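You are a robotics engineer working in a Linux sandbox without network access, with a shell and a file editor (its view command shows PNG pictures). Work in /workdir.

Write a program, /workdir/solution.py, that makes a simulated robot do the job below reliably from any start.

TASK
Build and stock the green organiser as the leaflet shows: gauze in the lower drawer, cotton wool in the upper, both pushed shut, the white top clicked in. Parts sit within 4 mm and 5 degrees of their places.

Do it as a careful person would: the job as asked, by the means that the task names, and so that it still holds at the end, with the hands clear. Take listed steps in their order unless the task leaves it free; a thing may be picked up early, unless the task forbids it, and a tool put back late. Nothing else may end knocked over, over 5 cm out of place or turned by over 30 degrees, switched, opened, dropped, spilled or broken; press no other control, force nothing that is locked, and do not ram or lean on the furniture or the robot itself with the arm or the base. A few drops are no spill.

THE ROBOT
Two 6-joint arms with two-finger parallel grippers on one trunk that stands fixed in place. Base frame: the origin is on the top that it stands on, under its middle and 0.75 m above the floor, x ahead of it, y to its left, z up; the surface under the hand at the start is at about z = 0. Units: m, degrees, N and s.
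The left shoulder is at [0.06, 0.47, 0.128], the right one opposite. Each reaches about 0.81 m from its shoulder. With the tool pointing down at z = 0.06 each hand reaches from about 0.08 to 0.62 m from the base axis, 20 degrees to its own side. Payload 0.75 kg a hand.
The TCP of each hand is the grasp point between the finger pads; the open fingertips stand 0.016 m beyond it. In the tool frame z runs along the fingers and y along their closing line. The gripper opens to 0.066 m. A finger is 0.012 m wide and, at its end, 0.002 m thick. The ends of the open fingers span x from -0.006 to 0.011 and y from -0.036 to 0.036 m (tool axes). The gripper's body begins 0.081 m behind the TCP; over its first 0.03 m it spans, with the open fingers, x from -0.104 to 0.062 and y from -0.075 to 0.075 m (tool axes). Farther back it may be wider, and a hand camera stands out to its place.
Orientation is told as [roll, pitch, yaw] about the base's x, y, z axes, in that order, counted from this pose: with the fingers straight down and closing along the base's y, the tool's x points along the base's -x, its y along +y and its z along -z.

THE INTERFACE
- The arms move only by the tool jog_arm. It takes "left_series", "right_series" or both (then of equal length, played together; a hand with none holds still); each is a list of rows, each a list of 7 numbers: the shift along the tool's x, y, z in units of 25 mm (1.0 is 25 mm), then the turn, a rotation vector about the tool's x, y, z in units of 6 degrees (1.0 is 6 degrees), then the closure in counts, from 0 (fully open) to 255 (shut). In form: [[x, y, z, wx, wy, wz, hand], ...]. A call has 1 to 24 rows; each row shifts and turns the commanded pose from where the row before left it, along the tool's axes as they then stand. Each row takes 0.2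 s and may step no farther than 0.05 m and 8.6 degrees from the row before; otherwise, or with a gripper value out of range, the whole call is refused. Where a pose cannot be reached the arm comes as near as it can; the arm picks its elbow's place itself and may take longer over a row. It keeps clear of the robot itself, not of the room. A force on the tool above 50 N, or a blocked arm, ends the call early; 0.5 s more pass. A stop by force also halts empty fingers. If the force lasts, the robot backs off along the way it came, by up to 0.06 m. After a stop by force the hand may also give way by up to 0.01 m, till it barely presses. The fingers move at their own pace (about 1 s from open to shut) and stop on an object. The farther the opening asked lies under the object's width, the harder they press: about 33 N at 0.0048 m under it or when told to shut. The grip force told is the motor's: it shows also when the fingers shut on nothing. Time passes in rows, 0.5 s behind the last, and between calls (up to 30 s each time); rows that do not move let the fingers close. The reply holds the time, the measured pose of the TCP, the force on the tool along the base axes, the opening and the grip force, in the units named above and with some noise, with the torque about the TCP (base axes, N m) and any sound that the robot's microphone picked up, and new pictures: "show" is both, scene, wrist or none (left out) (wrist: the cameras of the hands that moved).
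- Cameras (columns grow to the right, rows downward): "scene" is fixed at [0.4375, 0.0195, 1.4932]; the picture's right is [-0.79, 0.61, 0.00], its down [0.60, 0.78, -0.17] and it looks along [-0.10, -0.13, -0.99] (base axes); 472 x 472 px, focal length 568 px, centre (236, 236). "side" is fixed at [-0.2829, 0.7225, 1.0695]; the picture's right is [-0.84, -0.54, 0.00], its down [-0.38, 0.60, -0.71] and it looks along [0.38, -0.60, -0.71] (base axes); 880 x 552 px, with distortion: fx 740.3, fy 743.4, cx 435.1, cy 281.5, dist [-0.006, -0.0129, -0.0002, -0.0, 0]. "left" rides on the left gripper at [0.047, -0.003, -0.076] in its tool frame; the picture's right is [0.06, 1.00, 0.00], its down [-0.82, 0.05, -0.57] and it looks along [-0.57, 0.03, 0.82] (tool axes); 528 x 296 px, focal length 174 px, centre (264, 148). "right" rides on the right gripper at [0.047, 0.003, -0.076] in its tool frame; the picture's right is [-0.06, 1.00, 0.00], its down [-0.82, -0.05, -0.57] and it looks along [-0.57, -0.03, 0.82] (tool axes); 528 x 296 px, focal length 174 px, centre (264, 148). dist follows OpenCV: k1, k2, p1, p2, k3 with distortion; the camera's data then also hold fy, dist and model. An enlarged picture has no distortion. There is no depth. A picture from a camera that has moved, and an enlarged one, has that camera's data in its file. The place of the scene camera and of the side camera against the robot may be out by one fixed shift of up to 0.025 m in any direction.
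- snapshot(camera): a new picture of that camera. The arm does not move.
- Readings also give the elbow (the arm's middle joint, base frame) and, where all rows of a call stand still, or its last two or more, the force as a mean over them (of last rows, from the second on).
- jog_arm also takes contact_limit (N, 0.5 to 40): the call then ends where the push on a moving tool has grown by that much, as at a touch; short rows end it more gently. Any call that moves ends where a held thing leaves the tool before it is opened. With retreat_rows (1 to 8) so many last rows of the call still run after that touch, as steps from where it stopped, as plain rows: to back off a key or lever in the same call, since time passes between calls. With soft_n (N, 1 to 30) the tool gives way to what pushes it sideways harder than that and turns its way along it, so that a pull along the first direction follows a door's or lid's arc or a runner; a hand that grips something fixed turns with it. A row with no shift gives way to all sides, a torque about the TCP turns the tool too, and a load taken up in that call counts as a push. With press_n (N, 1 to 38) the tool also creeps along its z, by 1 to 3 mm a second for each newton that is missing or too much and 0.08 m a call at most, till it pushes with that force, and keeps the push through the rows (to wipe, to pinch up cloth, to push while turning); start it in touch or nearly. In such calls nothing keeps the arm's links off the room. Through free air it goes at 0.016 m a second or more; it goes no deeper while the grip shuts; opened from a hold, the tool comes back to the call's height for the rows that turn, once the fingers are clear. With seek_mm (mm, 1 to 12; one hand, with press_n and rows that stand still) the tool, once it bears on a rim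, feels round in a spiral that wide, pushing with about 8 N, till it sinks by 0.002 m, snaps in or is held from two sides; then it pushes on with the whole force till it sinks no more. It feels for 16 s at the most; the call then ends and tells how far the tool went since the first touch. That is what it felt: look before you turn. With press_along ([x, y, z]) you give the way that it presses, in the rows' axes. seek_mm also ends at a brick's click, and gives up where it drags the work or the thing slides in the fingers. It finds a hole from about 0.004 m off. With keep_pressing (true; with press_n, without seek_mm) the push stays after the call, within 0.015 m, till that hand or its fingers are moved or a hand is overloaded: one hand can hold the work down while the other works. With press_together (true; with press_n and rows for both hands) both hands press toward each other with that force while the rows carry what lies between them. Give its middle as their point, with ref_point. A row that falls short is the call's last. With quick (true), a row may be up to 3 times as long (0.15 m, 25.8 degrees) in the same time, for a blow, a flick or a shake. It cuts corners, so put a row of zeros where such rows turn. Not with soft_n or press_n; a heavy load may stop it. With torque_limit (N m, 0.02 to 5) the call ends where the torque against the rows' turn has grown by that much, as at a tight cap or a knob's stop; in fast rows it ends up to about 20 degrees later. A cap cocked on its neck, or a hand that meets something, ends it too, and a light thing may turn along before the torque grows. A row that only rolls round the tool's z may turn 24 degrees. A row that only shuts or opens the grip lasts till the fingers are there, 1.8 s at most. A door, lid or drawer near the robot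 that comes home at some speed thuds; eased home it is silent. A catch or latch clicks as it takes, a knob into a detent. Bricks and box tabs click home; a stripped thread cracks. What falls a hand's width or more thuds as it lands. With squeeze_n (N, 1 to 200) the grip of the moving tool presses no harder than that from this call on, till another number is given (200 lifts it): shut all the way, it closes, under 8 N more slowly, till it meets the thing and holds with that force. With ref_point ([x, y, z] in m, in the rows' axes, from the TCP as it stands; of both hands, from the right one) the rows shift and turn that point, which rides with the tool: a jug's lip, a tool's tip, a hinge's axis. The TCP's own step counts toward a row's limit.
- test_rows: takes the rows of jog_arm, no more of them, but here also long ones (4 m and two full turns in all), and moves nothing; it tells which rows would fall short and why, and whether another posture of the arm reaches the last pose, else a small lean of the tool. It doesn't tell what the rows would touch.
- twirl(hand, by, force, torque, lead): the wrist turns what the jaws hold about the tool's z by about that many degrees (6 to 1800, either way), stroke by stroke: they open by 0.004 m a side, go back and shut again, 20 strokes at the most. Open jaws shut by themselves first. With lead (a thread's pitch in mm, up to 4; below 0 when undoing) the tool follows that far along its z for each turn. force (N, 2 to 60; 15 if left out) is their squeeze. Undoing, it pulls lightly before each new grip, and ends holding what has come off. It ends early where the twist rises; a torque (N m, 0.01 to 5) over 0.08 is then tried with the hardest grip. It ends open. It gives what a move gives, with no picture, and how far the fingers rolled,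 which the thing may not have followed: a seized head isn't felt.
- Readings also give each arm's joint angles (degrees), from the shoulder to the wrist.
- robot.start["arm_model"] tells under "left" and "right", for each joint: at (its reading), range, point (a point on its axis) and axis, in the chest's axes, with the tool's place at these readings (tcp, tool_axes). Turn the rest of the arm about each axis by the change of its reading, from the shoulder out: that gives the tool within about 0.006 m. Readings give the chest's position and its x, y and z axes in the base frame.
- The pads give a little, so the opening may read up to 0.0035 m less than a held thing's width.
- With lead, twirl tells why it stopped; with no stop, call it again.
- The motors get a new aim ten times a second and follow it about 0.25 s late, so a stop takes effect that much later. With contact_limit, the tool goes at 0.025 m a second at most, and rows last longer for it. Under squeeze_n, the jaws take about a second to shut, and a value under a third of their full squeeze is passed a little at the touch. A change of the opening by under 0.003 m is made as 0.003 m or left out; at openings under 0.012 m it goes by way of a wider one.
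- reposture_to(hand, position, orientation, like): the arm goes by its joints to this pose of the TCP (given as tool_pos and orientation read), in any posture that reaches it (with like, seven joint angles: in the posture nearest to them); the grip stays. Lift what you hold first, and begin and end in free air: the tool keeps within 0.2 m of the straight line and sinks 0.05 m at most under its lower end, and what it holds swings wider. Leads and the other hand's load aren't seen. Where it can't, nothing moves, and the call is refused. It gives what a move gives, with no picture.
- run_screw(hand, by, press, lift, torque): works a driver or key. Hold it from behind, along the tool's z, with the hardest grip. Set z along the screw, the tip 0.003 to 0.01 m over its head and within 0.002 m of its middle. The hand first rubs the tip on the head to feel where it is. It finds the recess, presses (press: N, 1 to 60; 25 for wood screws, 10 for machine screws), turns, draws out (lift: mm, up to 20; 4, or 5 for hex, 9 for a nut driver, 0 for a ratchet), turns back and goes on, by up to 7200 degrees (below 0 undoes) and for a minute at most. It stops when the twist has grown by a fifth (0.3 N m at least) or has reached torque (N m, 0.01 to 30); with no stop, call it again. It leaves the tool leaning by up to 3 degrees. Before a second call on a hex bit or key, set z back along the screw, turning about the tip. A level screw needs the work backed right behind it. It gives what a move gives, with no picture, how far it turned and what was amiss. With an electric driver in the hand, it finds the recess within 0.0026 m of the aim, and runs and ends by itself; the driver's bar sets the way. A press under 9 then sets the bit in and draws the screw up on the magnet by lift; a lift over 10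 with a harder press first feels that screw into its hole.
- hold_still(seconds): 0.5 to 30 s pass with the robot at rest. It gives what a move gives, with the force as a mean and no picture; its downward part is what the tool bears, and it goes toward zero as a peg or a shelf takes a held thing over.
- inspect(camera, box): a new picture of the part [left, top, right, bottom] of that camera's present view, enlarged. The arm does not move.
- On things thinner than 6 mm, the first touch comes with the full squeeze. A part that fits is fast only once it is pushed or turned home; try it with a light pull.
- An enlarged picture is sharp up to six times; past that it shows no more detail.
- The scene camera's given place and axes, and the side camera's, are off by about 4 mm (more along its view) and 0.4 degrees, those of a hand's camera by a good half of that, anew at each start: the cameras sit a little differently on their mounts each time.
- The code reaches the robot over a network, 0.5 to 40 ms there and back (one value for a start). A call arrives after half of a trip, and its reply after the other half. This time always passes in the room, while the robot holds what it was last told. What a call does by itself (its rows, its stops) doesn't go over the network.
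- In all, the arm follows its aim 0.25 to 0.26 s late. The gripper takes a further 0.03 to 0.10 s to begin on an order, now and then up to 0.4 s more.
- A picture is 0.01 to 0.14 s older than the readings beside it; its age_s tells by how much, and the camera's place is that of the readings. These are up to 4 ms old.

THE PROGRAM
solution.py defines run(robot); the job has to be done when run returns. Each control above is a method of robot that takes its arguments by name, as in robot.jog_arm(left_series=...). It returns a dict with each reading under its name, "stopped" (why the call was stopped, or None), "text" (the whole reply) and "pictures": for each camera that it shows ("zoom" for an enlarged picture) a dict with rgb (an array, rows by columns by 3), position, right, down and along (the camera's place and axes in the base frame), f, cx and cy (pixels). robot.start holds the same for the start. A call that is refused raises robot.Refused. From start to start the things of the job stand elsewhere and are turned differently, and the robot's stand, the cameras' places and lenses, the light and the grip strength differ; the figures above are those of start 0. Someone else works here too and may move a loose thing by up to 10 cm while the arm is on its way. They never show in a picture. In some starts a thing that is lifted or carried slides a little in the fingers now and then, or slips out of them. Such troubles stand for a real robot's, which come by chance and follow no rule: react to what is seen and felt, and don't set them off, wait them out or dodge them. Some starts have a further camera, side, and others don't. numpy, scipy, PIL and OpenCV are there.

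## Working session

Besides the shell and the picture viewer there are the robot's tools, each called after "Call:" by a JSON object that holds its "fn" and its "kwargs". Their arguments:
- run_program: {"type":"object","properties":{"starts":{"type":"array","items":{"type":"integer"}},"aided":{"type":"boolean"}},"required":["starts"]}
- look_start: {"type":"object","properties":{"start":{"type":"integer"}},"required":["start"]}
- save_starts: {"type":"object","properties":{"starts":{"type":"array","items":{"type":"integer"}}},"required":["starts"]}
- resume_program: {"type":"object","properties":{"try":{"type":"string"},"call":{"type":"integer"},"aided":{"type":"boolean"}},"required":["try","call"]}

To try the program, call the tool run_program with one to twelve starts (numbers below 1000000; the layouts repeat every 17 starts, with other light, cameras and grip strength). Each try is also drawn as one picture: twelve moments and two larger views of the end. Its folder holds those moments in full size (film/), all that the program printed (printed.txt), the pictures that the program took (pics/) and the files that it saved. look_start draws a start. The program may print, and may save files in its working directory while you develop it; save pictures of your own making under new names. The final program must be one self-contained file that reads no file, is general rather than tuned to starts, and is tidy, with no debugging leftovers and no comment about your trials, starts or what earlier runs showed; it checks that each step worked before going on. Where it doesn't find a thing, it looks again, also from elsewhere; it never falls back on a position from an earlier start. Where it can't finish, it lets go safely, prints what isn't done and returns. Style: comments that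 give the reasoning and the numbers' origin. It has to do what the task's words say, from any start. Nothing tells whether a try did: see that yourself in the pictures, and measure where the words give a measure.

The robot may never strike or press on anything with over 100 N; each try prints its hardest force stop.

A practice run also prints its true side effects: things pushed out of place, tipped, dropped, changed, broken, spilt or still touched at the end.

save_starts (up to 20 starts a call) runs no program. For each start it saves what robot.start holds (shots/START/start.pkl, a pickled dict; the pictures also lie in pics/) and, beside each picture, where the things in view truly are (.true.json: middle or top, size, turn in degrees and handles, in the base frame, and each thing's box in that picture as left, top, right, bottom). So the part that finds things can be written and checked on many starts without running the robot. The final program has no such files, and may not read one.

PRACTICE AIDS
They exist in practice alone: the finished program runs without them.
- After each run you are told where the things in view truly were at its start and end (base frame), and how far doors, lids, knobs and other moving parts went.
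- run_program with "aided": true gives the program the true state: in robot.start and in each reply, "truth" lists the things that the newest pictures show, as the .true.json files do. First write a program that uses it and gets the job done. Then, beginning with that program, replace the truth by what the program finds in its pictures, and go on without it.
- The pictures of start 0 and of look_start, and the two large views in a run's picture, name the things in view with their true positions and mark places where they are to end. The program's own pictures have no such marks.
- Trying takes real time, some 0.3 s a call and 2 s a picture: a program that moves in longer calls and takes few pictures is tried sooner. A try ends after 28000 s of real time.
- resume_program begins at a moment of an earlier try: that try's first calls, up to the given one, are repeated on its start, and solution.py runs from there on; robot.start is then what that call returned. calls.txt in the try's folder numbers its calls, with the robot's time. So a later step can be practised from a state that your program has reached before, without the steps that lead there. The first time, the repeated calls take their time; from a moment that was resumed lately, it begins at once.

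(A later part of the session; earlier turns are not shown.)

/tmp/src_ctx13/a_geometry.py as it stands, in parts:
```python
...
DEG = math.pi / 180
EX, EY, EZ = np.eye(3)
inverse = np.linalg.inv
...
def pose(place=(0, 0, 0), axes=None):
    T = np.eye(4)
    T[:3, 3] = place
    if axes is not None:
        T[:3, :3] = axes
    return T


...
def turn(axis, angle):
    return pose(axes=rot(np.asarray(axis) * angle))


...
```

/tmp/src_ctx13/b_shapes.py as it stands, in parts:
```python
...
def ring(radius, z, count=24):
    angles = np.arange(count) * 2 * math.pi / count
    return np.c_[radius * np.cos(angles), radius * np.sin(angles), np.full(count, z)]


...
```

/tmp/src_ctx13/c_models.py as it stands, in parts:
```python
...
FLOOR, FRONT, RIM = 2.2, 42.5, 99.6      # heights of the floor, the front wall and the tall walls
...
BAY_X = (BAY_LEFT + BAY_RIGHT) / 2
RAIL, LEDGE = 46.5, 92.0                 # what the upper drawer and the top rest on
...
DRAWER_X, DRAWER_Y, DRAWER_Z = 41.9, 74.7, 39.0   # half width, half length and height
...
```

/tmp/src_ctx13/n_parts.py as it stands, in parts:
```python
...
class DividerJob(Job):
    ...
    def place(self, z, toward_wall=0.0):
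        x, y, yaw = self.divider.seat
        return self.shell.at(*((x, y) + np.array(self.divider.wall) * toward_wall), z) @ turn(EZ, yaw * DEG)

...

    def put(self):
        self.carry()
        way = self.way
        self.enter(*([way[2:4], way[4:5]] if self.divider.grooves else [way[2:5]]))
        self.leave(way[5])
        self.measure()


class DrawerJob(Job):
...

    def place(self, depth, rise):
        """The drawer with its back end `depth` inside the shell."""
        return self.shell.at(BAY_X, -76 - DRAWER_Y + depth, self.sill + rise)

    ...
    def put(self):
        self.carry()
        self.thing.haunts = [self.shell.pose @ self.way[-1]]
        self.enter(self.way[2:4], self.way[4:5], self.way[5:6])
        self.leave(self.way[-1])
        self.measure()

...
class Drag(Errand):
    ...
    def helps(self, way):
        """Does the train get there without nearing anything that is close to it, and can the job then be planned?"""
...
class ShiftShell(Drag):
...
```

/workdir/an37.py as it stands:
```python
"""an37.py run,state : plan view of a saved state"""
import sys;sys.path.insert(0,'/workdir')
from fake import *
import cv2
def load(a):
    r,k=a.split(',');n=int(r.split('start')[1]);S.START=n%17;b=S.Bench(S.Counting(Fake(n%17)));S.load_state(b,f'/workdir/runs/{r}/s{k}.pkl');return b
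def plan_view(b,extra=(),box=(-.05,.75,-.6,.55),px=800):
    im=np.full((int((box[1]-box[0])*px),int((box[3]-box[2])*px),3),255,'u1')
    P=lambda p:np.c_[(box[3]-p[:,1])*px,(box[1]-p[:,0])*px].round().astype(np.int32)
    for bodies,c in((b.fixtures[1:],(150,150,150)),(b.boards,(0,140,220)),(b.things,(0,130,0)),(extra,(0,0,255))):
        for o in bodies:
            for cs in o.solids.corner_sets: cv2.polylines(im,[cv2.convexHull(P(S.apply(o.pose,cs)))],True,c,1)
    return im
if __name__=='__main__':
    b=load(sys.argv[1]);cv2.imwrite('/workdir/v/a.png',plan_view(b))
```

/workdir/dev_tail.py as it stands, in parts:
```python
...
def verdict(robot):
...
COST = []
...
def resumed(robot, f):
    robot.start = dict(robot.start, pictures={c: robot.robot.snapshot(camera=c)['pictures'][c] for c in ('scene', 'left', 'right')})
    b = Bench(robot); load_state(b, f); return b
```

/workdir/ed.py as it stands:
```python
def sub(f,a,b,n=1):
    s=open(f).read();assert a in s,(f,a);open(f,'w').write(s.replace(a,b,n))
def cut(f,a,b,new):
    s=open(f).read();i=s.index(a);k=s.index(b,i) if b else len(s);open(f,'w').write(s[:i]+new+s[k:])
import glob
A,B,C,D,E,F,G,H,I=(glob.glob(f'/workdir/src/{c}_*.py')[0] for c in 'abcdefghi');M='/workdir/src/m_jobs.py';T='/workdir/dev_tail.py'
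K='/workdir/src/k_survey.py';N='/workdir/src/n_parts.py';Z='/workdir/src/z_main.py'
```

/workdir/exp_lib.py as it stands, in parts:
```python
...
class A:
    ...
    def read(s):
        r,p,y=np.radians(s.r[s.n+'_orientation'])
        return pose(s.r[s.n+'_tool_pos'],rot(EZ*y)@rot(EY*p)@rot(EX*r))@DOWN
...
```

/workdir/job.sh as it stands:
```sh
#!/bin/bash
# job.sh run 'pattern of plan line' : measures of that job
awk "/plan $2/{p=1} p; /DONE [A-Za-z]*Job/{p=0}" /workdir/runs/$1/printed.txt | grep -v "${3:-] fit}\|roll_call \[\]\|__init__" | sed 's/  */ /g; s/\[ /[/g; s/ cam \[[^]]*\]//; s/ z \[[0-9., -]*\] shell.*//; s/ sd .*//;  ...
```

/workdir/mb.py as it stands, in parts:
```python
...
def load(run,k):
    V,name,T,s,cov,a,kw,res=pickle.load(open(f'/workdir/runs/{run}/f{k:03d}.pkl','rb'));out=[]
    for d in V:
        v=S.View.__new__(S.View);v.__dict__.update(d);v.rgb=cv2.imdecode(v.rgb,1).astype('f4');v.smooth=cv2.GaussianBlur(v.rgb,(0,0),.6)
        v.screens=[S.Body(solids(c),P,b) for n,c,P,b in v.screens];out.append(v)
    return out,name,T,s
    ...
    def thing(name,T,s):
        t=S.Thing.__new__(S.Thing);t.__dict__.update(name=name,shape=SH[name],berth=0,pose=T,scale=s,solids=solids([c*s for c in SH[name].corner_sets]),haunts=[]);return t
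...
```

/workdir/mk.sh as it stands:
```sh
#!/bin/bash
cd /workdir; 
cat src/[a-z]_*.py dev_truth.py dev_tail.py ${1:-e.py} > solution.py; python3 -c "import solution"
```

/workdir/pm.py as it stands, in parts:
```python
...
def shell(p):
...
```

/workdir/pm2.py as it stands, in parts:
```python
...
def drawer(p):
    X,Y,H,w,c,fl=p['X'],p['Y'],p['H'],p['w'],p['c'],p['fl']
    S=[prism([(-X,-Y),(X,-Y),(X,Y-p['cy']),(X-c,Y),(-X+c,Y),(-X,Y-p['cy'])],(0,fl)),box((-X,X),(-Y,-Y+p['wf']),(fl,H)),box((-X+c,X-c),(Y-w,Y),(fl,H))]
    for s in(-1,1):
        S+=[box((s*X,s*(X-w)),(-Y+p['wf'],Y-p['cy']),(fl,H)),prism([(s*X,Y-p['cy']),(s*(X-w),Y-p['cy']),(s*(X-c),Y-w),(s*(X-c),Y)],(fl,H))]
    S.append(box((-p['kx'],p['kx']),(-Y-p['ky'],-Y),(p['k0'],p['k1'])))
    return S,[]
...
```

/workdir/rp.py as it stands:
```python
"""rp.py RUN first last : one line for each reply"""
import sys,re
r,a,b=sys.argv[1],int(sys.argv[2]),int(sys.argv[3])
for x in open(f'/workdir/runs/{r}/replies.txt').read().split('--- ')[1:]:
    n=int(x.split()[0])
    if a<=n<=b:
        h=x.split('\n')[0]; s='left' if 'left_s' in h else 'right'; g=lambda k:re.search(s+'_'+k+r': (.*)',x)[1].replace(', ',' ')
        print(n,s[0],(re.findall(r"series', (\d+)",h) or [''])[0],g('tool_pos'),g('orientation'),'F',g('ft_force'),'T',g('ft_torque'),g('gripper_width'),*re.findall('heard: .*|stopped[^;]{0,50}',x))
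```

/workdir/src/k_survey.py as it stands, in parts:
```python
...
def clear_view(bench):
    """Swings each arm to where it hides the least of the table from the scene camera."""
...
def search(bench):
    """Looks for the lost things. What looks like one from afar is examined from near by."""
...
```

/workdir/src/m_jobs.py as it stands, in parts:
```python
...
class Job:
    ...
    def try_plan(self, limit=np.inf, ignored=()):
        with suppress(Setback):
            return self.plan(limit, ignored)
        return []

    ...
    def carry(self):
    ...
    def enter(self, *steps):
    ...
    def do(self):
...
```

View /workdir/v/a.png

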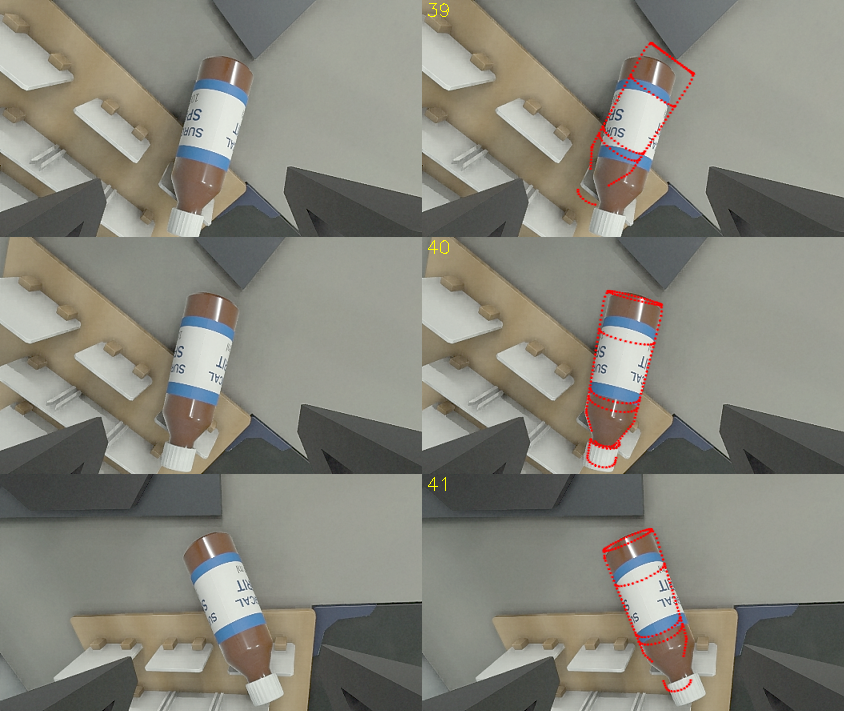

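Call:
{"fn": "save_starts", "kwargs": {"starts": [1001,1018,1035,1052,1069,1086,1103,1120,1137,1154,1171,1188,1002,1019,1036,1053,1070,1087,1104,1121]}}

```text
shots/1001: start.pkl, pics/000_scene.true.json, pics/000_right.true.json, pics/000_left.true.json, pics/000_side.true.json
shots/1018: start.pkl, pics/000_scene.true.json, pics/000_right.true.json, pics/000_left.true.json, pics/000_side.true.json
shots/1035: start.pkl, pics/000_scene.true.json, pics/000_right.true.json, pics/000_left.true.json, pics/000_side.true.json
shots/1052: start.pkl, pics/000_scene.true.json, pics/000_right.true.json, pics/000_left.true.json, pics/000_side.true.json
shots/1069: start.pkl, pics/000_scene.true.json, pics/000_right.true.json, pics/000_left.true.json, pics/000_side.true.json
shots/1086: start.pkl, pics/000_scene.true.json, pics/000_right.true.json, pics/000_left.true.json, pics/000_side.true.json
shots/1103: start.pkl, pics/000_scene.true.json, pics/000_right.true.json, pics/000_left.true.json, pics/000_side.true.json
shots/1120: start.pkl, pics/000_scene.true.json, pics/000_right.true.json, pics/000_left.true.json, pics/000_side.true.json
shots/1137: start.pkl, pics/000_scene.true.json, pics/000_right.true.json, pics/000_left.true.json, pics/000_side.true.json
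shots/1154: start.pkl, pics/000_scene.true.json, pics/000_right.true.json, pics/000_left.true.json, pics/000_side.true.json
start 1171: the simulator could not run this start; take another
shots/1188: start.pkl, pics/000_scene.true.json, pics/000_right.true.json, pics/000_left.true.json, pics/000_side.true.json
shots/1002: start.pkl, pics/000_scene.true.json, pics/000_right.true.json, pics/000_left.true.json, pics/000_side.true.json
shots/1019: start.pkl, pics/000_scene.true.json, pics/000_right.true.json, pics/000_left.true.json, pics/000_side.true.json
shots/1036: start.pkl, pics/000_scene.true.json, pics/000_right.true.json, pics/000_left.true.json, pics/000_side.true.json
shots/1053: start.pkl, pics/000_scene.true.json, pics/000_right.true.json, pics/000_left.true.json, pics/000_side.true.json
shots/1070: start.pkl, pics/000_scene.true.json, pics/000_right.true.json, pics/000_left.true.json, pics/000_side.true.json
shots/1087: start.pkl, pics/000_scene.true.json, pics/000_right.true.json, pics/000_left.true.json, pics/000_side.true.json
shots/1104: start.pkl, pics/000_scene.true.json, pics/000_right.true.json, pics/000_left.true.json, pics/000_side.true.json
shots/1121: start.pkl, pics/000_scene.true.json, pics/000_right.true.json, pics/000_left.true.json, pics/000_side.true.json
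```

```bash
cd /workdir && ./job.sh 036_start215 'DrawerJob lower' | sed -n '15,44p' | cut -c1-100; python3 rp.py 036_start215 378 416 | cut -c1-130; grep "c383\]\|c396\]\|c394\]\|c437\]" runs/036_start215/printed.txt | grep "fit " | cut -c1-130 | tr -s ' '
```

```text
c452] [-73.62 -153.14 5.98 1.11 0.04 -0. ] ERR [-1.42 0.75 -0.35] yaw -0.0 tilt 1
c465] [-71.01 -150.33 5.14 0.01 -0.49 0.47] ERR [1.59 -1.16 -0.17] yaw 0.5 tilt 1
c470] [-75.96 -159.63 4.24 0.22 0.12 0.94] ERR [1.1 -0.66 -0.2 ] yaw 0.9 tilt 1
lower drawer: the lower drawer does not go in
c481] [-70.72 -171.79 115.53 -0.22 -0.29 -0.33] ERR [5.57 -6.24 -0.43] yaw 1.7 tilt 1
c486] [-74.85 -159.72 32.38 0.21 -1.08 -0.36] ERR [1.74 -0.76 -0.42] yaw 0.6 tilt 2
c492] [-75.93 -153.43 6.51 -0.18 0.33 -0.34] ERR [1.19 -0.5 -0.6 ] yaw 0.7 tilt 0
c500] [-69.76 -150.19 4.17 -0.06 -0.18 0.14] ERR [-0.98 0.39 -1.25] yaw 0.1 tilt 1
c505] [-75.2 -155.56 3.27 -0.34 0.42 0.89] ERR [-2.03 0.61 -1.24] yaw -0.1 tilt 0
c511] [-74.14 -154.32 4.6 -0.08 0.09 0.48] ERR [-1.93 -0.13 -0.77] yaw 0.5 tilt 0
c517] [-71.4 -150.03 4.97 0.41 -0.23 0.4 ] ERR [-1.83 0.43 -1.4 ] yaw 0.4 tilt 1
c522] [-76.75 -155.51 2.22 0.64 0.55 1.04] ERR [-1.71 0.36 -0.55] yaw 0.0 tilt 1
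c527] [-73.06 -153.78 5.23 0.94 -0.06 0.22] ERR [-0.8 0.1 -1.17] yaw 0.2 tilt 1
c535] [-71.41 -150.05 4.62 0.28 -0.23 0.33] ERR [-1.84 0.46 -0.78] yaw 0.3 tilt 1
c540] [-76.09 -156.37 2.21 0.1 0.73 0.01] ERR [-2.05 0.55 -1.49] yaw 0.0 tilt 0
c545] [-73.33 -154.74 4.15 0.63 -0.15 0.34] ERR [-1.16 0.13 -1.36] yaw 0.3 tilt 1
c558] [-67.44 -149.86 3.59 -0.03 -0.88 0. ] ERR [-1.64 0.65 -0.92] yaw 0.0 tilt 1
c563] [-72.63 -158.5 2.24 -0.3 0.14 0.32] ERR [-1.4 0.2 -1.41] yaw 0.3 tilt 0
lower drawer: the lower drawer does not go in
c569] [-70.5 -170.68 113.99 -0.17 0.13 -0.41] ERR [1.6 -4.58 -0.18] yaw 0.6 tilt 0
c574] [-76.55 -159.69 30.82 -0.13 -0.57 -0.3 ] ERR [-1.21 -0.03 -0.14] yaw -0.3 tilt 1
c581] [-74.73 -153.36 6.91 -0.46 -0.63 -0.43] ERR [-0.95 0.18 -1.12] yaw 0.6 tilt 1
c588] [-68.56 -149.71 3.28 -0.08 -0.42 -0.1 ] ERR [-0.75 0.91 -1.26] yaw -0.1 tilt 1
c593] [-75.22 -156.6 3.05 -0.75 0.1 -0.28] ERR [-0.35 0.66 -0.44] yaw 0.7 tilt 1
c598] [-74.73 -154.65 4.63 0.8 0.17 -0.11] ERR [-0.67 0.24 -0.83] yaw -0.1 tilt 1
c611] [-71.31 -149.8 4.01 0.25 -0.1 0.17] ERR [-0.7 0.79 -1.48] yaw 0.2 tilt 1
c616] [-74.78 -155.91 1.32 1.09 0.27 0.49] ERR [-0.65 -0.3 -0.61] yaw 0.5 tilt 1
c621] [-74.47 -153.95 3.81 1.45 0.47 -0.45] ERR [-0.28 -0.22 -0.84] yaw 0.6 tilt 2
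c634] [-68.48 -149.94 3.49 -0.09 -0.49 -0.13] ERR [-0.65 -0.34 -1.02] yaw -0.1 tilt 1
c639] [-75.57 -155.96 0.87 -0.3 0.76 -0.13] ERR [-0.44 0.22 -0.95] yaw -0.1 tilt 0
379 l 4 [0.2311 -0.0389 0.0436] [-0.6 -16.6 -0.8] F [0.3 -2.4 3.2] T [0.14 0.16 0.11] 0.0023
384 l 2 [0.2292 -0.0396 0.0445] [-0.5 -17.1 -1.0] F [1.3 -2.2 0.4] T [0.16 0.17 0.11] 0.0023
385 l 2 [0.2286 -0.0395 0.0441] [-0.2 -16.8 -1.4] F [-1.8 10.0 -2.4] T [-0.31 -0.12 -0.09] 0.0023
386 l 2 [0.2287 -0.0403 0.0461] [-0.4 -16.9 -1.1] F [-3.3 14.2 -2.6] T [-0.27 -0.13 -0.17] 0.0023
387 l 2 [0.2294 -0.0395 0.0454] [-0.3 -16.2 -1.5] F [-0.1 1.9 -0.4] T [0.13 -0.06 0.03] 0.0023
388 l 2 [0.2286 -0.0388 0.0451] [0.0 -15.9 -2.0] F [-1.9 10.4 -1.6] T [-0.27 -0.14 -0.07] 0.0023
389 l 2 [0.2285 -0.0394 0.0453] [-0.4 -15.9 -1.1] F [-1.6 4.8 -0.4] T [0.17 0.12 0.1] 0.0023
390 l 2 [0.2287 -0.0402 0.0461] [-0.6 -15.9 -1.1] F [-2.6 12.2 -1.8] T [0.0 0.08 0.01] 0.0023
391 l 2 [0.2286 -0.0402 0.0461] [-0.5 -15.9 -1.3] F [-1.8 6.2 -2.7] T [-0.04 -0.08 -0.03] 0.0023
392 l 7 [0.2384 -0.045 0.0407] [-1.1 -16.3 -1.0] F [-5.3 16.6 1.6] T [0.1 0.04 0.24] 0.0023
397 l 4 [0.2283 -0.0401 0.0384] [0.1 -15.8 -1.4] F [4.1 -18.6 -5.8] T [-0.26 -0.14 -0.15] 0.0023
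402 l 2 [0.2294 -0.0442 0.0445] [-0.8 -15.9 -0.5] F [-2.6 10.5 -3.4] T [-0.34 -0.01 -0.09] 0.0023
407 l 2 [0.2305 -0.044 0.0448] [-0.9 -16.3 0.1] F [-2.2 6.9 0.2] T [0.15 0.12 0.08] 0.0023
408 l 2 [0.2308 -0.0444 0.0447] [-1.0 -16.3 -0.3] F [-0.6 -1.7 0.2] T [0.23 -0.06 0.03] 0.0023
409 l 2 [0.2306 -0.0431 0.0449] [-0.5 -16.2 -0.7] F [-2.1 8.0 -1.4] T [-0.18 0.02 -0.02] 0.0023
410 l 2 [0.2306 -0.0434 0.0449] [-0.5 -16.2 -0.9] F [-1.6 2.5 -1.1] T [0.22 -0.08 0.1] 0.0023
411 l 6 [0.2387 -0.0467 0.0402] [-1.1 -16.5 -0.5] F [-6.6 17.5 2.6] T [0.23 -0.02 0.29] 0.0023
416 l 3 [0.2321 -0.0426 0.0388] [0.0 -16.0 -0.8] F [4.0 -15.9 -4.7] T [-0.24 -0.15 -0.11] 0.0023
[ 965s c383] fit 132 lower drawer: 0-14 match 0.68 sup 58 ev 122 d [-0.65 -0.29 -0.53 0.05 0.02 0. ] sd [0.37 0.15 0.3 0.23 0
[ 968s c383] fit 133 lower drawer*: 0-14 match 0.68 sup 58 ev 121 d [-0.66 -0.29 -0.54 0.05 0.01 -0. ] sd [0.37 0.15 0.3 0.23 
[ 981s c394] fit 134 shell: 0-7 match 0.54 sup 272 ev 121 d [ 1.62 1.84 -0.11 0.01 0.02 0.42] sd [0.27 0.28 0.24 0.13 0.14 0.1
[ 983s c394] fit 135 shell*: 0-7 match 0.54 sup 272 ev 121 d [ 1.62 1.86 -0.12 0.02 0.03 0.42] sd [0.27 0.28 0.24 0.13 0.14 0.
[ 987s c396] fit 136 lower drawer: 0-14 match 0.71 sup 44 ev 92 d [-1.79 -1.49 0.3 0.15 1.07 0.68] sd [0.58 0.25 0.52 0.41 0.
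[1054s c437] fit 158 lower drawer: 0-14 match 0.62 sup 58 ev 97 d [-0.83 -1.99 0.78 0.1 0.38 0.59] sd [0.4 0.16 0.34 0.28 0.
[1055s c437] fit 159 lower drawer*: 0-14 match 0.61 sup 57 ev 97 d [-0.84 -1.99 0.77 0.11 0.38 0.57] sd [0.4 0.16 0.33 0.28 0
```

```bash
cd /workdir && sed -n 8,24p src/c_models.py; cat rp.py | cut -c1-260; grep -n "^def _measure\|'measure'\|'hover'" dev_tail.py | cut -c1-300; python3 - <<'E'
import json,glob
for f in sorted(glob.glob('/workdir/shots/1???/pics/*scene.true.json'),key=lambda f:(int(f.split('/')[3])%17,f)):
    n=int(f.split('/')[3]);d=json.load(open(f));d=d['things'] if isinstance(d,dict) else d
    print(n%17,n,[(t['centre'],t.get('tilt')) for t in d if 'spirit' in t['name']],end=';')
E
```

```text
FLOOR, FRONT, RIM = 2.2, 42.5, 99.6      # heights of the floor, the front wall and the tall walls
INSIDE_Y = 73.4                          # inner faces of the front and back walls
BAY_LEFT, BAY_RIGHT = -117.4, -31.3      # inner faces of the drawers' bay
BAY_X = (BAY_LEFT + BAY_RIGHT) / 2
RAIL, LEDGE = 46.5, 92.0                 # what the upper drawer and the top rest on
TRAY_LEFT, TRAY_RIGHT = -28.8, 117.4     # inner faces of the part that takes the dividers
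TRAY_X = (TRAY_LEFT + TRAY_RIGHT) / 2
LOW_Y, TALL_Y = -23.0, 18.9              # grooves of the long dividers
THIRD = 24.35                            # grooves of the low short dividers, from the tray's middle
PLATE = 1.42                             # half a divider's thickness
SHUT_Y = -1.3                            # middle of a shut drawer
DRAWER_X, DRAWER_Y, DRAWER_Z = 41.9, 74.7, 39.0   # half width, half length and height
TOP_X, TOP_Y, TOP_Z = 42.3, 72.55, 16.4           # likewise


def groove(x, y, facing, foot, height):
"""rp.py RUN first last : one line for each reply"""
import sys,re
r,a,b=sys.argv[1],int(sys.argv[2]),int(sys.argv[3])
for x in open(f'/workdir/runs/{r}/replies.txt').read().split('--- ')[1:]:
    n=int(x.split()[0])
    if a<=n<=b:
        h=x.split('\n')[0]; s='left' if 'left_s' in h else 'right'; g=lambda k:re.search(s+'_'+k+r': (.*)',x)[1].replace(', ',' ')
        print(n,s[0],(re.findall(r"series', (\d+)",h) or [''])[0],g('tool_pos'),g('orientation'),'F',g('ft_force'),'T',g('ft_torque'),g('gripper_width'),*re.findall('heard: .*|stopped[^;]{0,50}',x))
114:_wrap(Watch, 'measure', lambda s, r: f"{numbers(inverse(s.bench.shell.pose) @ s.thing.pose) * U6 / np.repeat([s.thing.scale, 1], 3)} cam {numbers(inverse(s.site) @ s.error @ s.site) * U6} {true_in_shell(s.bench, s.thing)}")
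15 1001 [([0.231, -0.338, 0.04], 62)];15 1018 [([0.219, -0.358, 0.057], 0)];15 1035 [([0.217, -0.36, 0.057], 0)];15 1052 [([0.219, -0.357, 0.057], 0)];15 1069 [([0.214, -0.355, 0.057], 0)];15 1086 [([0.219, -0.357, 0.057], 0)];15 1103 [([0.216, -0.358, 0.057], 0)];15 1120 [([0.219, -0.358, 0.057], 0)];15 1137 [([0.214, -0.357, 0.057], 0)];15 1154 [([0.232, -0.345, 0.04], 63)];15 1188 [([0.211, -0.358, 0.057], 0)];16 1002 [([0.098, -0.297, 0.057], 0)];16 1019 [([0.098, -0.297, 0.057], 0)];16 1036 [([0.098, -0.297, 0.057], 0)];16 1053 [([0.098, -0.297, 0.057], 0)];16 1070 [([0.098, -0.297, 0.057], 0)];16 1087 [([0.098, -0.297, 0.057], 0)];16 1104 [([0.098, -0.297, 0.057], 0)];16 1121 [([0.098, -0.297, 0.057], 0)];
```

```bash
cd /workdir && cat > an79.py <<'E'
"""number of entry attempts per drawer job"""
import re,sys,glob
for f in sorted(sum((glob.glob(f'/workdir/runs/{a}*/printed.txt') for a in sys.argv[1:]),[])):
    t=open(f).read();out=[]
    for name in('lower','upper'):
        m=re.search(rf'plan DrawerJob {name} drawer (\w+).*?(DONE DrawerJob|$)',t,re.S)
        if not m: continue
        ys=[float(x.split()[1]) for x in re.findall(r'measure \[([^\]]*)\]',m[0].split('reach_for')[0])]
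        back=sum(1 for a,b in zip(ys,ys[1:]) if b<a-4 and a>-151.5)
        out.append(f'{m[1][0]}{back}')
    print(f.split('/')[3].replace('_start','/'),*out,end='; ')
E
python3 an79.py 026 027 030 034 036
```

```text
026/108 l0 r0; 026/114 l1 l0; 026/116 r0 l0; 026/121 r0 l0; 026/136 l0 l0; 026/137 l0 l0; 026/141 r0 l0; 026/143 l0 l0; 026/144 l0 l0; 026/145 l0 l0; 027/155 r0 l0; 027/156 r0 l0; 027/157 r1 l1; 027/159 l0 r0; 027/163 r0 l0; 027/164 l0 l0; 027/166 l2 l0; 027/167; 027/168 r1 l0; 027/169 l0 l0; 030/170 l0 l1; 030/171 l0 l0; 030/173 r0 l0; 030/174 r0 l0; 030/175 r0 l0; 030/177 l0 l0; 030/178 l0 l0; 030/179 l0 l0; 030/181 l0 l0; 030/182 l0 l0; 030/184 r0 l0; 030/185 r0 l0; 034/143 l0 l0; 034/159 l0 l0; 034/182 l0 l0; 034/188 l0 l0; 034/189 r0 l0; 034/194 l0 l0; 034/195; 034/200 l0 l0; 034/203 l0 l0; 034/211 l3 l0; 036/195 l0 l0; 036/213 l0 l0; 036/214 l0 l0; 036/215 l16; 036/216 l0 l0; 036/217 l3 l0; 036/218; 036/219; 036/220 l0; 036/221 l0 l0; 036/223 r0 l0; 036/224 r0 l0; 
```

```bash
cd /workdir && PYTHONPATH=. python3 - <<'E'
from ed import *
cut(N,'    def place(self, depth, rise):','    def put(self):\n        self.carry()\n        self.thing.haunts','''    def place(self, depth, rise, aside=0.0, yaw=0):
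        """The drawer with its back end, or if it is yawed its leading corner, `depth` inside the shell."""
        corner, at = np.sign(yaw) * DRAWER_X, self.shell.at
        return at(BAY_X + corner + aside, depth - 76, self.sill + rise) @ turn(EZ, yaw * DEG) @ at(-corner, -DRAWER_Y)

    def entry(self, side):
        """The slot is only 2 mm wider and 3 to 4 mm higher than the drawer. So one corner goes first, clear of
        its wall, and on a downward slope, to slip in even if it meets the lintel. Then that corner is set against
        its wall, which leaves all the play to the other one."""
        steps = (-3.5, 3.7, -4), (8, -0.3, -4), (8.5, 0.5, 1.5)
        askew = [self.place(depth, rise, aside * side, 8 * side) for depth, rise, aside in steps]
        return [self.place(-14, 26), *askew, self.place(12, 0.5, 1.5 * side)]

    def ways(self):
        # The upper one stays up only with its middle well in.
        return [((100 - depth) / 200, self.entry(side) + [self.place(y, 0) for y in np.linspace(22, depth, 4)])
                for depth in ((50, 70, 90) if self.sill == FLOOR else (90, 100)) for side in (-1, 1)]

''')
sub(N,'self.enter(self.way[2:4], self.way[4:5], self.way[5:6])','self.enter(self.way[2:5], self.way[5:6], self.way[6:7])')
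E
ls runs/036_start215/s3[45]*.pkl; cat > e215.py <<'E'
def main(robot):
    b = resumed(robot, '/workdir/runs/036_start215/s350.pkl')
    T = {t.name: t for t in b.things + b.lost}
    for job in (DrawerJob(b, T['lower drawer']), DrawerJob(b, T['upper drawer'], RAIL)): job.do()
    clear_view(b); verdict(robot)
E
./mk.sh e215.py
```

```text
runs/036_start215/s350.pkl
```

Call:
{"fn": "resume_program", "kwargs": {"try": "036_start215", "call": 350, "aided": true}}

```text
start 215: the program ran to its end; ended at 830 s after 176 calls; force stops 0; side effects: none; picture: runs/038_start215/film.png
truly, at the start (base frame, m): green organiser shell middle [0.402, -0.09, 0.056], turned -93.0 degrees; tall long divider middle [0.329, -0.369, 0.046], turned -94.0 degrees; low long divider middle [0.266, -0.365, 0.033], turned -94.0 degrees; tall short divider middle [0.2, -0.436, 0.042], turned -94.0 degrees; low short divider middle [0.21, -0.283, 0.031], turned -94.0 degrees; low short divider middle [0.205, -0.359, 0.031], turned -94.0 degrees; surgical spirit bottle middle [0.477, -0.271, 0.071], turned -85.0 degrees; green drawer middle [0.283, 0.257, 0.03], turned -97.0 degrees; green drawer middle [0.269, 0.141, 0.03], turned -97.0 degrees; gauze pack middle [0.499, 0.121, 0.019], turned 12.0 degrees; folded cotton wool middle [0.529, 0.273, 0.021], turned -2.0 degrees; organiser top middle [0.449, -0.407, 0.018], turned 31.0 degrees; binder clip middle [0.267, -0.512, 0.398], turned -13.0 degrees; binder clip jaw middle [0.266, -0.519, 0.406], turned to -0.0 degrees (shut 0.0, open 40.0); oil dropper bottle middle [0.393, -0.6, 0.432], turned -175.0 degrees; muscle gel tube middle [0.323, -0.597, 0.449], turned 177.0 degrees
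truly, at the end (base frame, m): green organiser shell middle [0.402, -0.092, 0.056], turned -92.0 degrees; tall long divider middle [0.421, -0.143, 0.039], turned -92.0 degrees; low long divider middle [0.374, -0.141, 0.027], turned -92.0 degrees; tall short divider middle [0.453, -0.144, 0.036], turned -2.0 degrees; low short divider middle [0.347, -0.112, 0.025], turned -3.0 degrees; low short divider middle [0.344, -0.167, 0.025], turned -3.0 degrees; surgical spirit bottle middle [0.476, -0.272, 0.071], turned -86.0 degrees; green drawer middle [0.397, -0.007, 0.075], turned -92.0 degrees; green drawer middle [0.397, -0.008, 0.024], turned -93.0 degrees; gauze pack middle [0.499, 0.121, 0.019], turned 12.0 degrees; folded cotton wool middle [0.529, 0.273, 0.021], turned -2.0 degrees; organiser top middle [0.448, -0.407, 0.018], turned 31.0 degrees; white plastic pouch middle [0.356, 0.415, 0.006]; drawer board middle [0.354, 0.189, 0.004], turned -97.0 degrees; binder clip middle [0.267, -0.512, 0.398], turned -13.0 degrees
truly, parts that move: binder clip jaw turns from 0 (shut) to 40 (open) degrees: -0 at the start, -0 to -0 on the way, -0 at the end; upper organiser drawer slides from 0 (shut) to 121 (open) mm: -0 at the start, -0 to -0 on the way, -0 at the end; lower organiser drawer slides from 0 (shut) to 121 (open) mm: 1.4 at the start, 1.4 to 1.4 on the way, 1.4 at the end
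```

```bash
cd /workdir && ./job.sh 037_start215 'DrawerJob' | cut -c1-110; ls runs/036_start220/s4*.pkl; python3 an37.py 036_start220,$(ls runs/036_start220/s4*.pkl | tail -1 | sed 's/.*\/s//; s/.pkl//')
```

```text
runs/036_start220/s414.pkl
runs/036_start220/s416.pkl
runs/036_start220/s418.pkl
runs/036_start220/s420.pklawk: fatal: cannot open file `/workdir/runs/037_start215/printed.txt' for reading: No such file or directory
```

View /workdir/v/a.png

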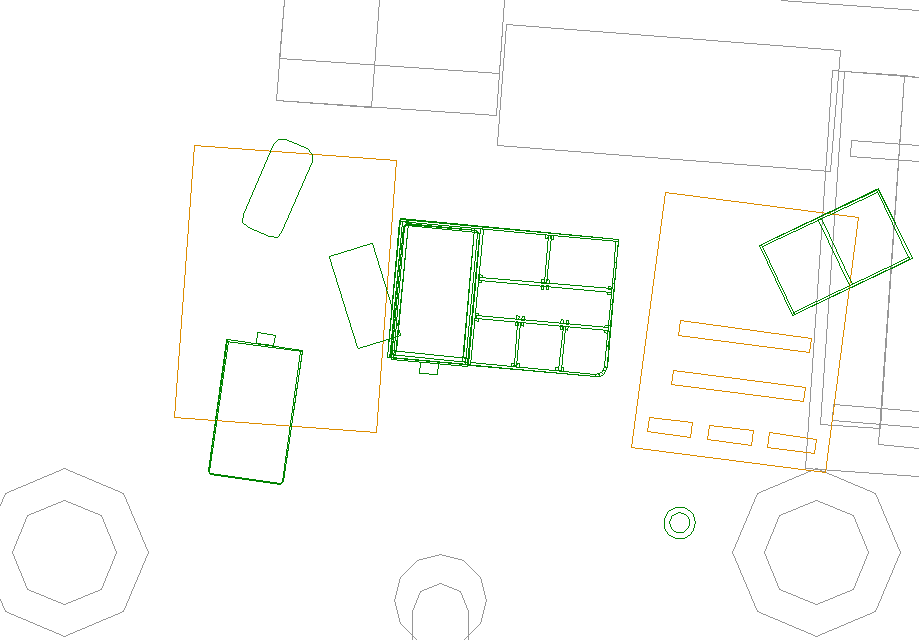

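```bash
cd /workdir && ./job.sh 038_start215 'DrawerJob' | cut -c1-100 | grep -v "take\|reach_for"; cat > an80.py <<'E'
from an73 import *
b=load(sys.argv[1]);j=job(b,sys.argv[2])
others=[o for o in b.loose if o is not j.thing and o.shape in S.HANDLING]
print(bool(j.try_plan()),S.COST,bool(j.try_plan(np.inf,others)),S.COST)
e=S.ShiftShell(j,[])
tp=j.try_plan
def spy(*a):
    r=tp(*a);R.append(S.COST[0]);return r
j.try_plan=spy
for radius in (25,40,70):
    out=[]
    for step in S.ring(radius,0,12):
        R=[];h=e.helps([S.inverse(b.shell.pose)@S.pose(step*1e-3)@b.shell.pose]);out.append(f'{step[:2].round()}{R}')
    print(*out)
print(bool(e.try_plan()),len(e.goals))
E
python3 an80.py 036_start220,414 gauze; python3 an80.py 036_start220,314 'lower drawer';  python3 an37.py 036_start220,314
```

```text
c2] plan DrawerJob lower drawer left cost [0.61] z [0. 0.34 -0.94]
c26] [-71.46 -164.33 111.15 -0.39 0.37 -0.01] ERR [2.7 1.75 -1.35] yaw 1.0 tilt 0
c31] [-75.73 -166.39 28.44 0.08 -0.07 0.06] ERR [-0.29 -0.69 -0.85] yaw 0.1 tilt 1
c39] [-81.06 -158.86 7.04 -0.9 0.31 -8.15] ERR [-0.81 -0.53 -0.91] yaw 0.9 tilt 1
c45] [-75.69 -141.17 3.55 0.13 -0.05 0.03] ERR [-3.18 1.22 -1.98] yaw 0.0 tilt 1
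c50] [-74.01 -129.44 4.38 -0.26 -0.33 0.44] ERR [0.03 0.1 -1. ] yaw 0.4 tilt 1
c55] [-75.61 -118.43 4.48 0.08 -0.22 -0.45] ERR [-0.42 0.45 -0.92] yaw 0.5 tilt 1
c62] [-73.85 -100.52 2.01 1.53 0.21 0.18] ERR [-0.5 0.04 0.11] yaw 0.2 tilt 2
c76] [-73.2 -100.16 2.03 1.43 -0.01 0.1 ] ERR [0.14 0.48 0.15] yaw 0.1 tilt 2
c84] [-74.39 -2.91 1.94 0.06 -0.1 -0.45] ERR [-1.36 -2.2 -0.78] yaw 0.5 tilt 0
c84] do DONE DrawerJob lower drawer [0.9 2.24 0.48] 175.5s
c86] plan DrawerJob upper drawer left cost [0.67] z [-0. -0.17 -0.98]
c108] [-72.6 -163.84 117.42 0.29 0.07 -0.39] ERR [2.27 1.07 0.65] yaw 0.6 tilt 1
c113] [-77.88 -164.67 70.04 -0.09 1.5 -0.12] ERR [-0.08 -0.6 0.16] yaw -0.1 tilt 1
c121] [-81.73 -159.4 49.22 -0.33 0.26 -8.03] ERR [-0.62 -0.32 -0.33] yaw -0.0 tilt 1
c129] [-75.57 -137.42 49.17 -0.32 -0.04 0.21] ERR [0.04 0.18 0.61] yaw 0.2 tilt 1
c134] [-74.11 -129.88 48.76 -0.18 -0.13 0.21] ERR [-0.07 0.58 1.14] yaw 0.2 tilt 1
c139] [-73.49 -107.53 48.1 -0.11 0.03 0.59] ERR [0.65 -0.21 0.39] yaw 0.6 tilt 1
c146] [-74.21 -58.93 47.47 -0.06 0.1 -0.16] ERR [0.69 -0.34 -0.34] yaw 0.8 tilt 0
c159] [-73.9 -59.11 47.21 -0.24 0.02 -0.31] ERR [0.99 -0.48 -0.61] yaw 0.7 tilt 0
c166] [-73.73 -0.82 47.86 0.16 -0.18 0.29] ERR [1.44 0.2 0.08] yaw 0.3 tilt 0
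c166] do DONE DrawerJob upper drawer [1.19 0.78 1.91] 164.8s
True [0.47] True [0.47]
[25.  0.][0.47] [22. 12.][inf] [13. 22.][] [ 0. 25.][] [-12.  22.][] [-22.  12.][] [-25.   0.][0.47] [-22. -12.][0.47] [-13. -22.][] [ -0. -25.][] [ 13. -22.][0.47] [ 22. -13.][0.47]
[40.  0.][0.47] [35. 20.][inf] [20. 35.][] [ 0. 40.][] [-20.  35.][] [-35.  20.][] [-40.   0.][0.47] [-35. -20.][] [-20. -35.][] [ -0. -40.][] [ 20. -35.][] [ 35. -20.][0.47]
[70.  0.][] [61. 35.][] [35. 61.][] [ 0. 70.][] [-35.  61.][] [-61.  35.][] [-70.   0.][0.47] [-61. -35.][] [-35. -61.][] [ -0. -70.][] [ 35. -61.][] [ 61. -35.][]
True 5Traceback (most recent call last):
  File "/workdir/an80.py", line 2, in <module>
    b=load(sys.argv[1]);j=job(b,sys.argv[2])
                          ~~~^^^^^^^^^^^^^^^
  File "/workdir/an73.py", line 6, in job
    ts=[x for x in b.loose if x.name==name];t=ts[0]
                                              ~~^^^
IndexError: list index out of range
```

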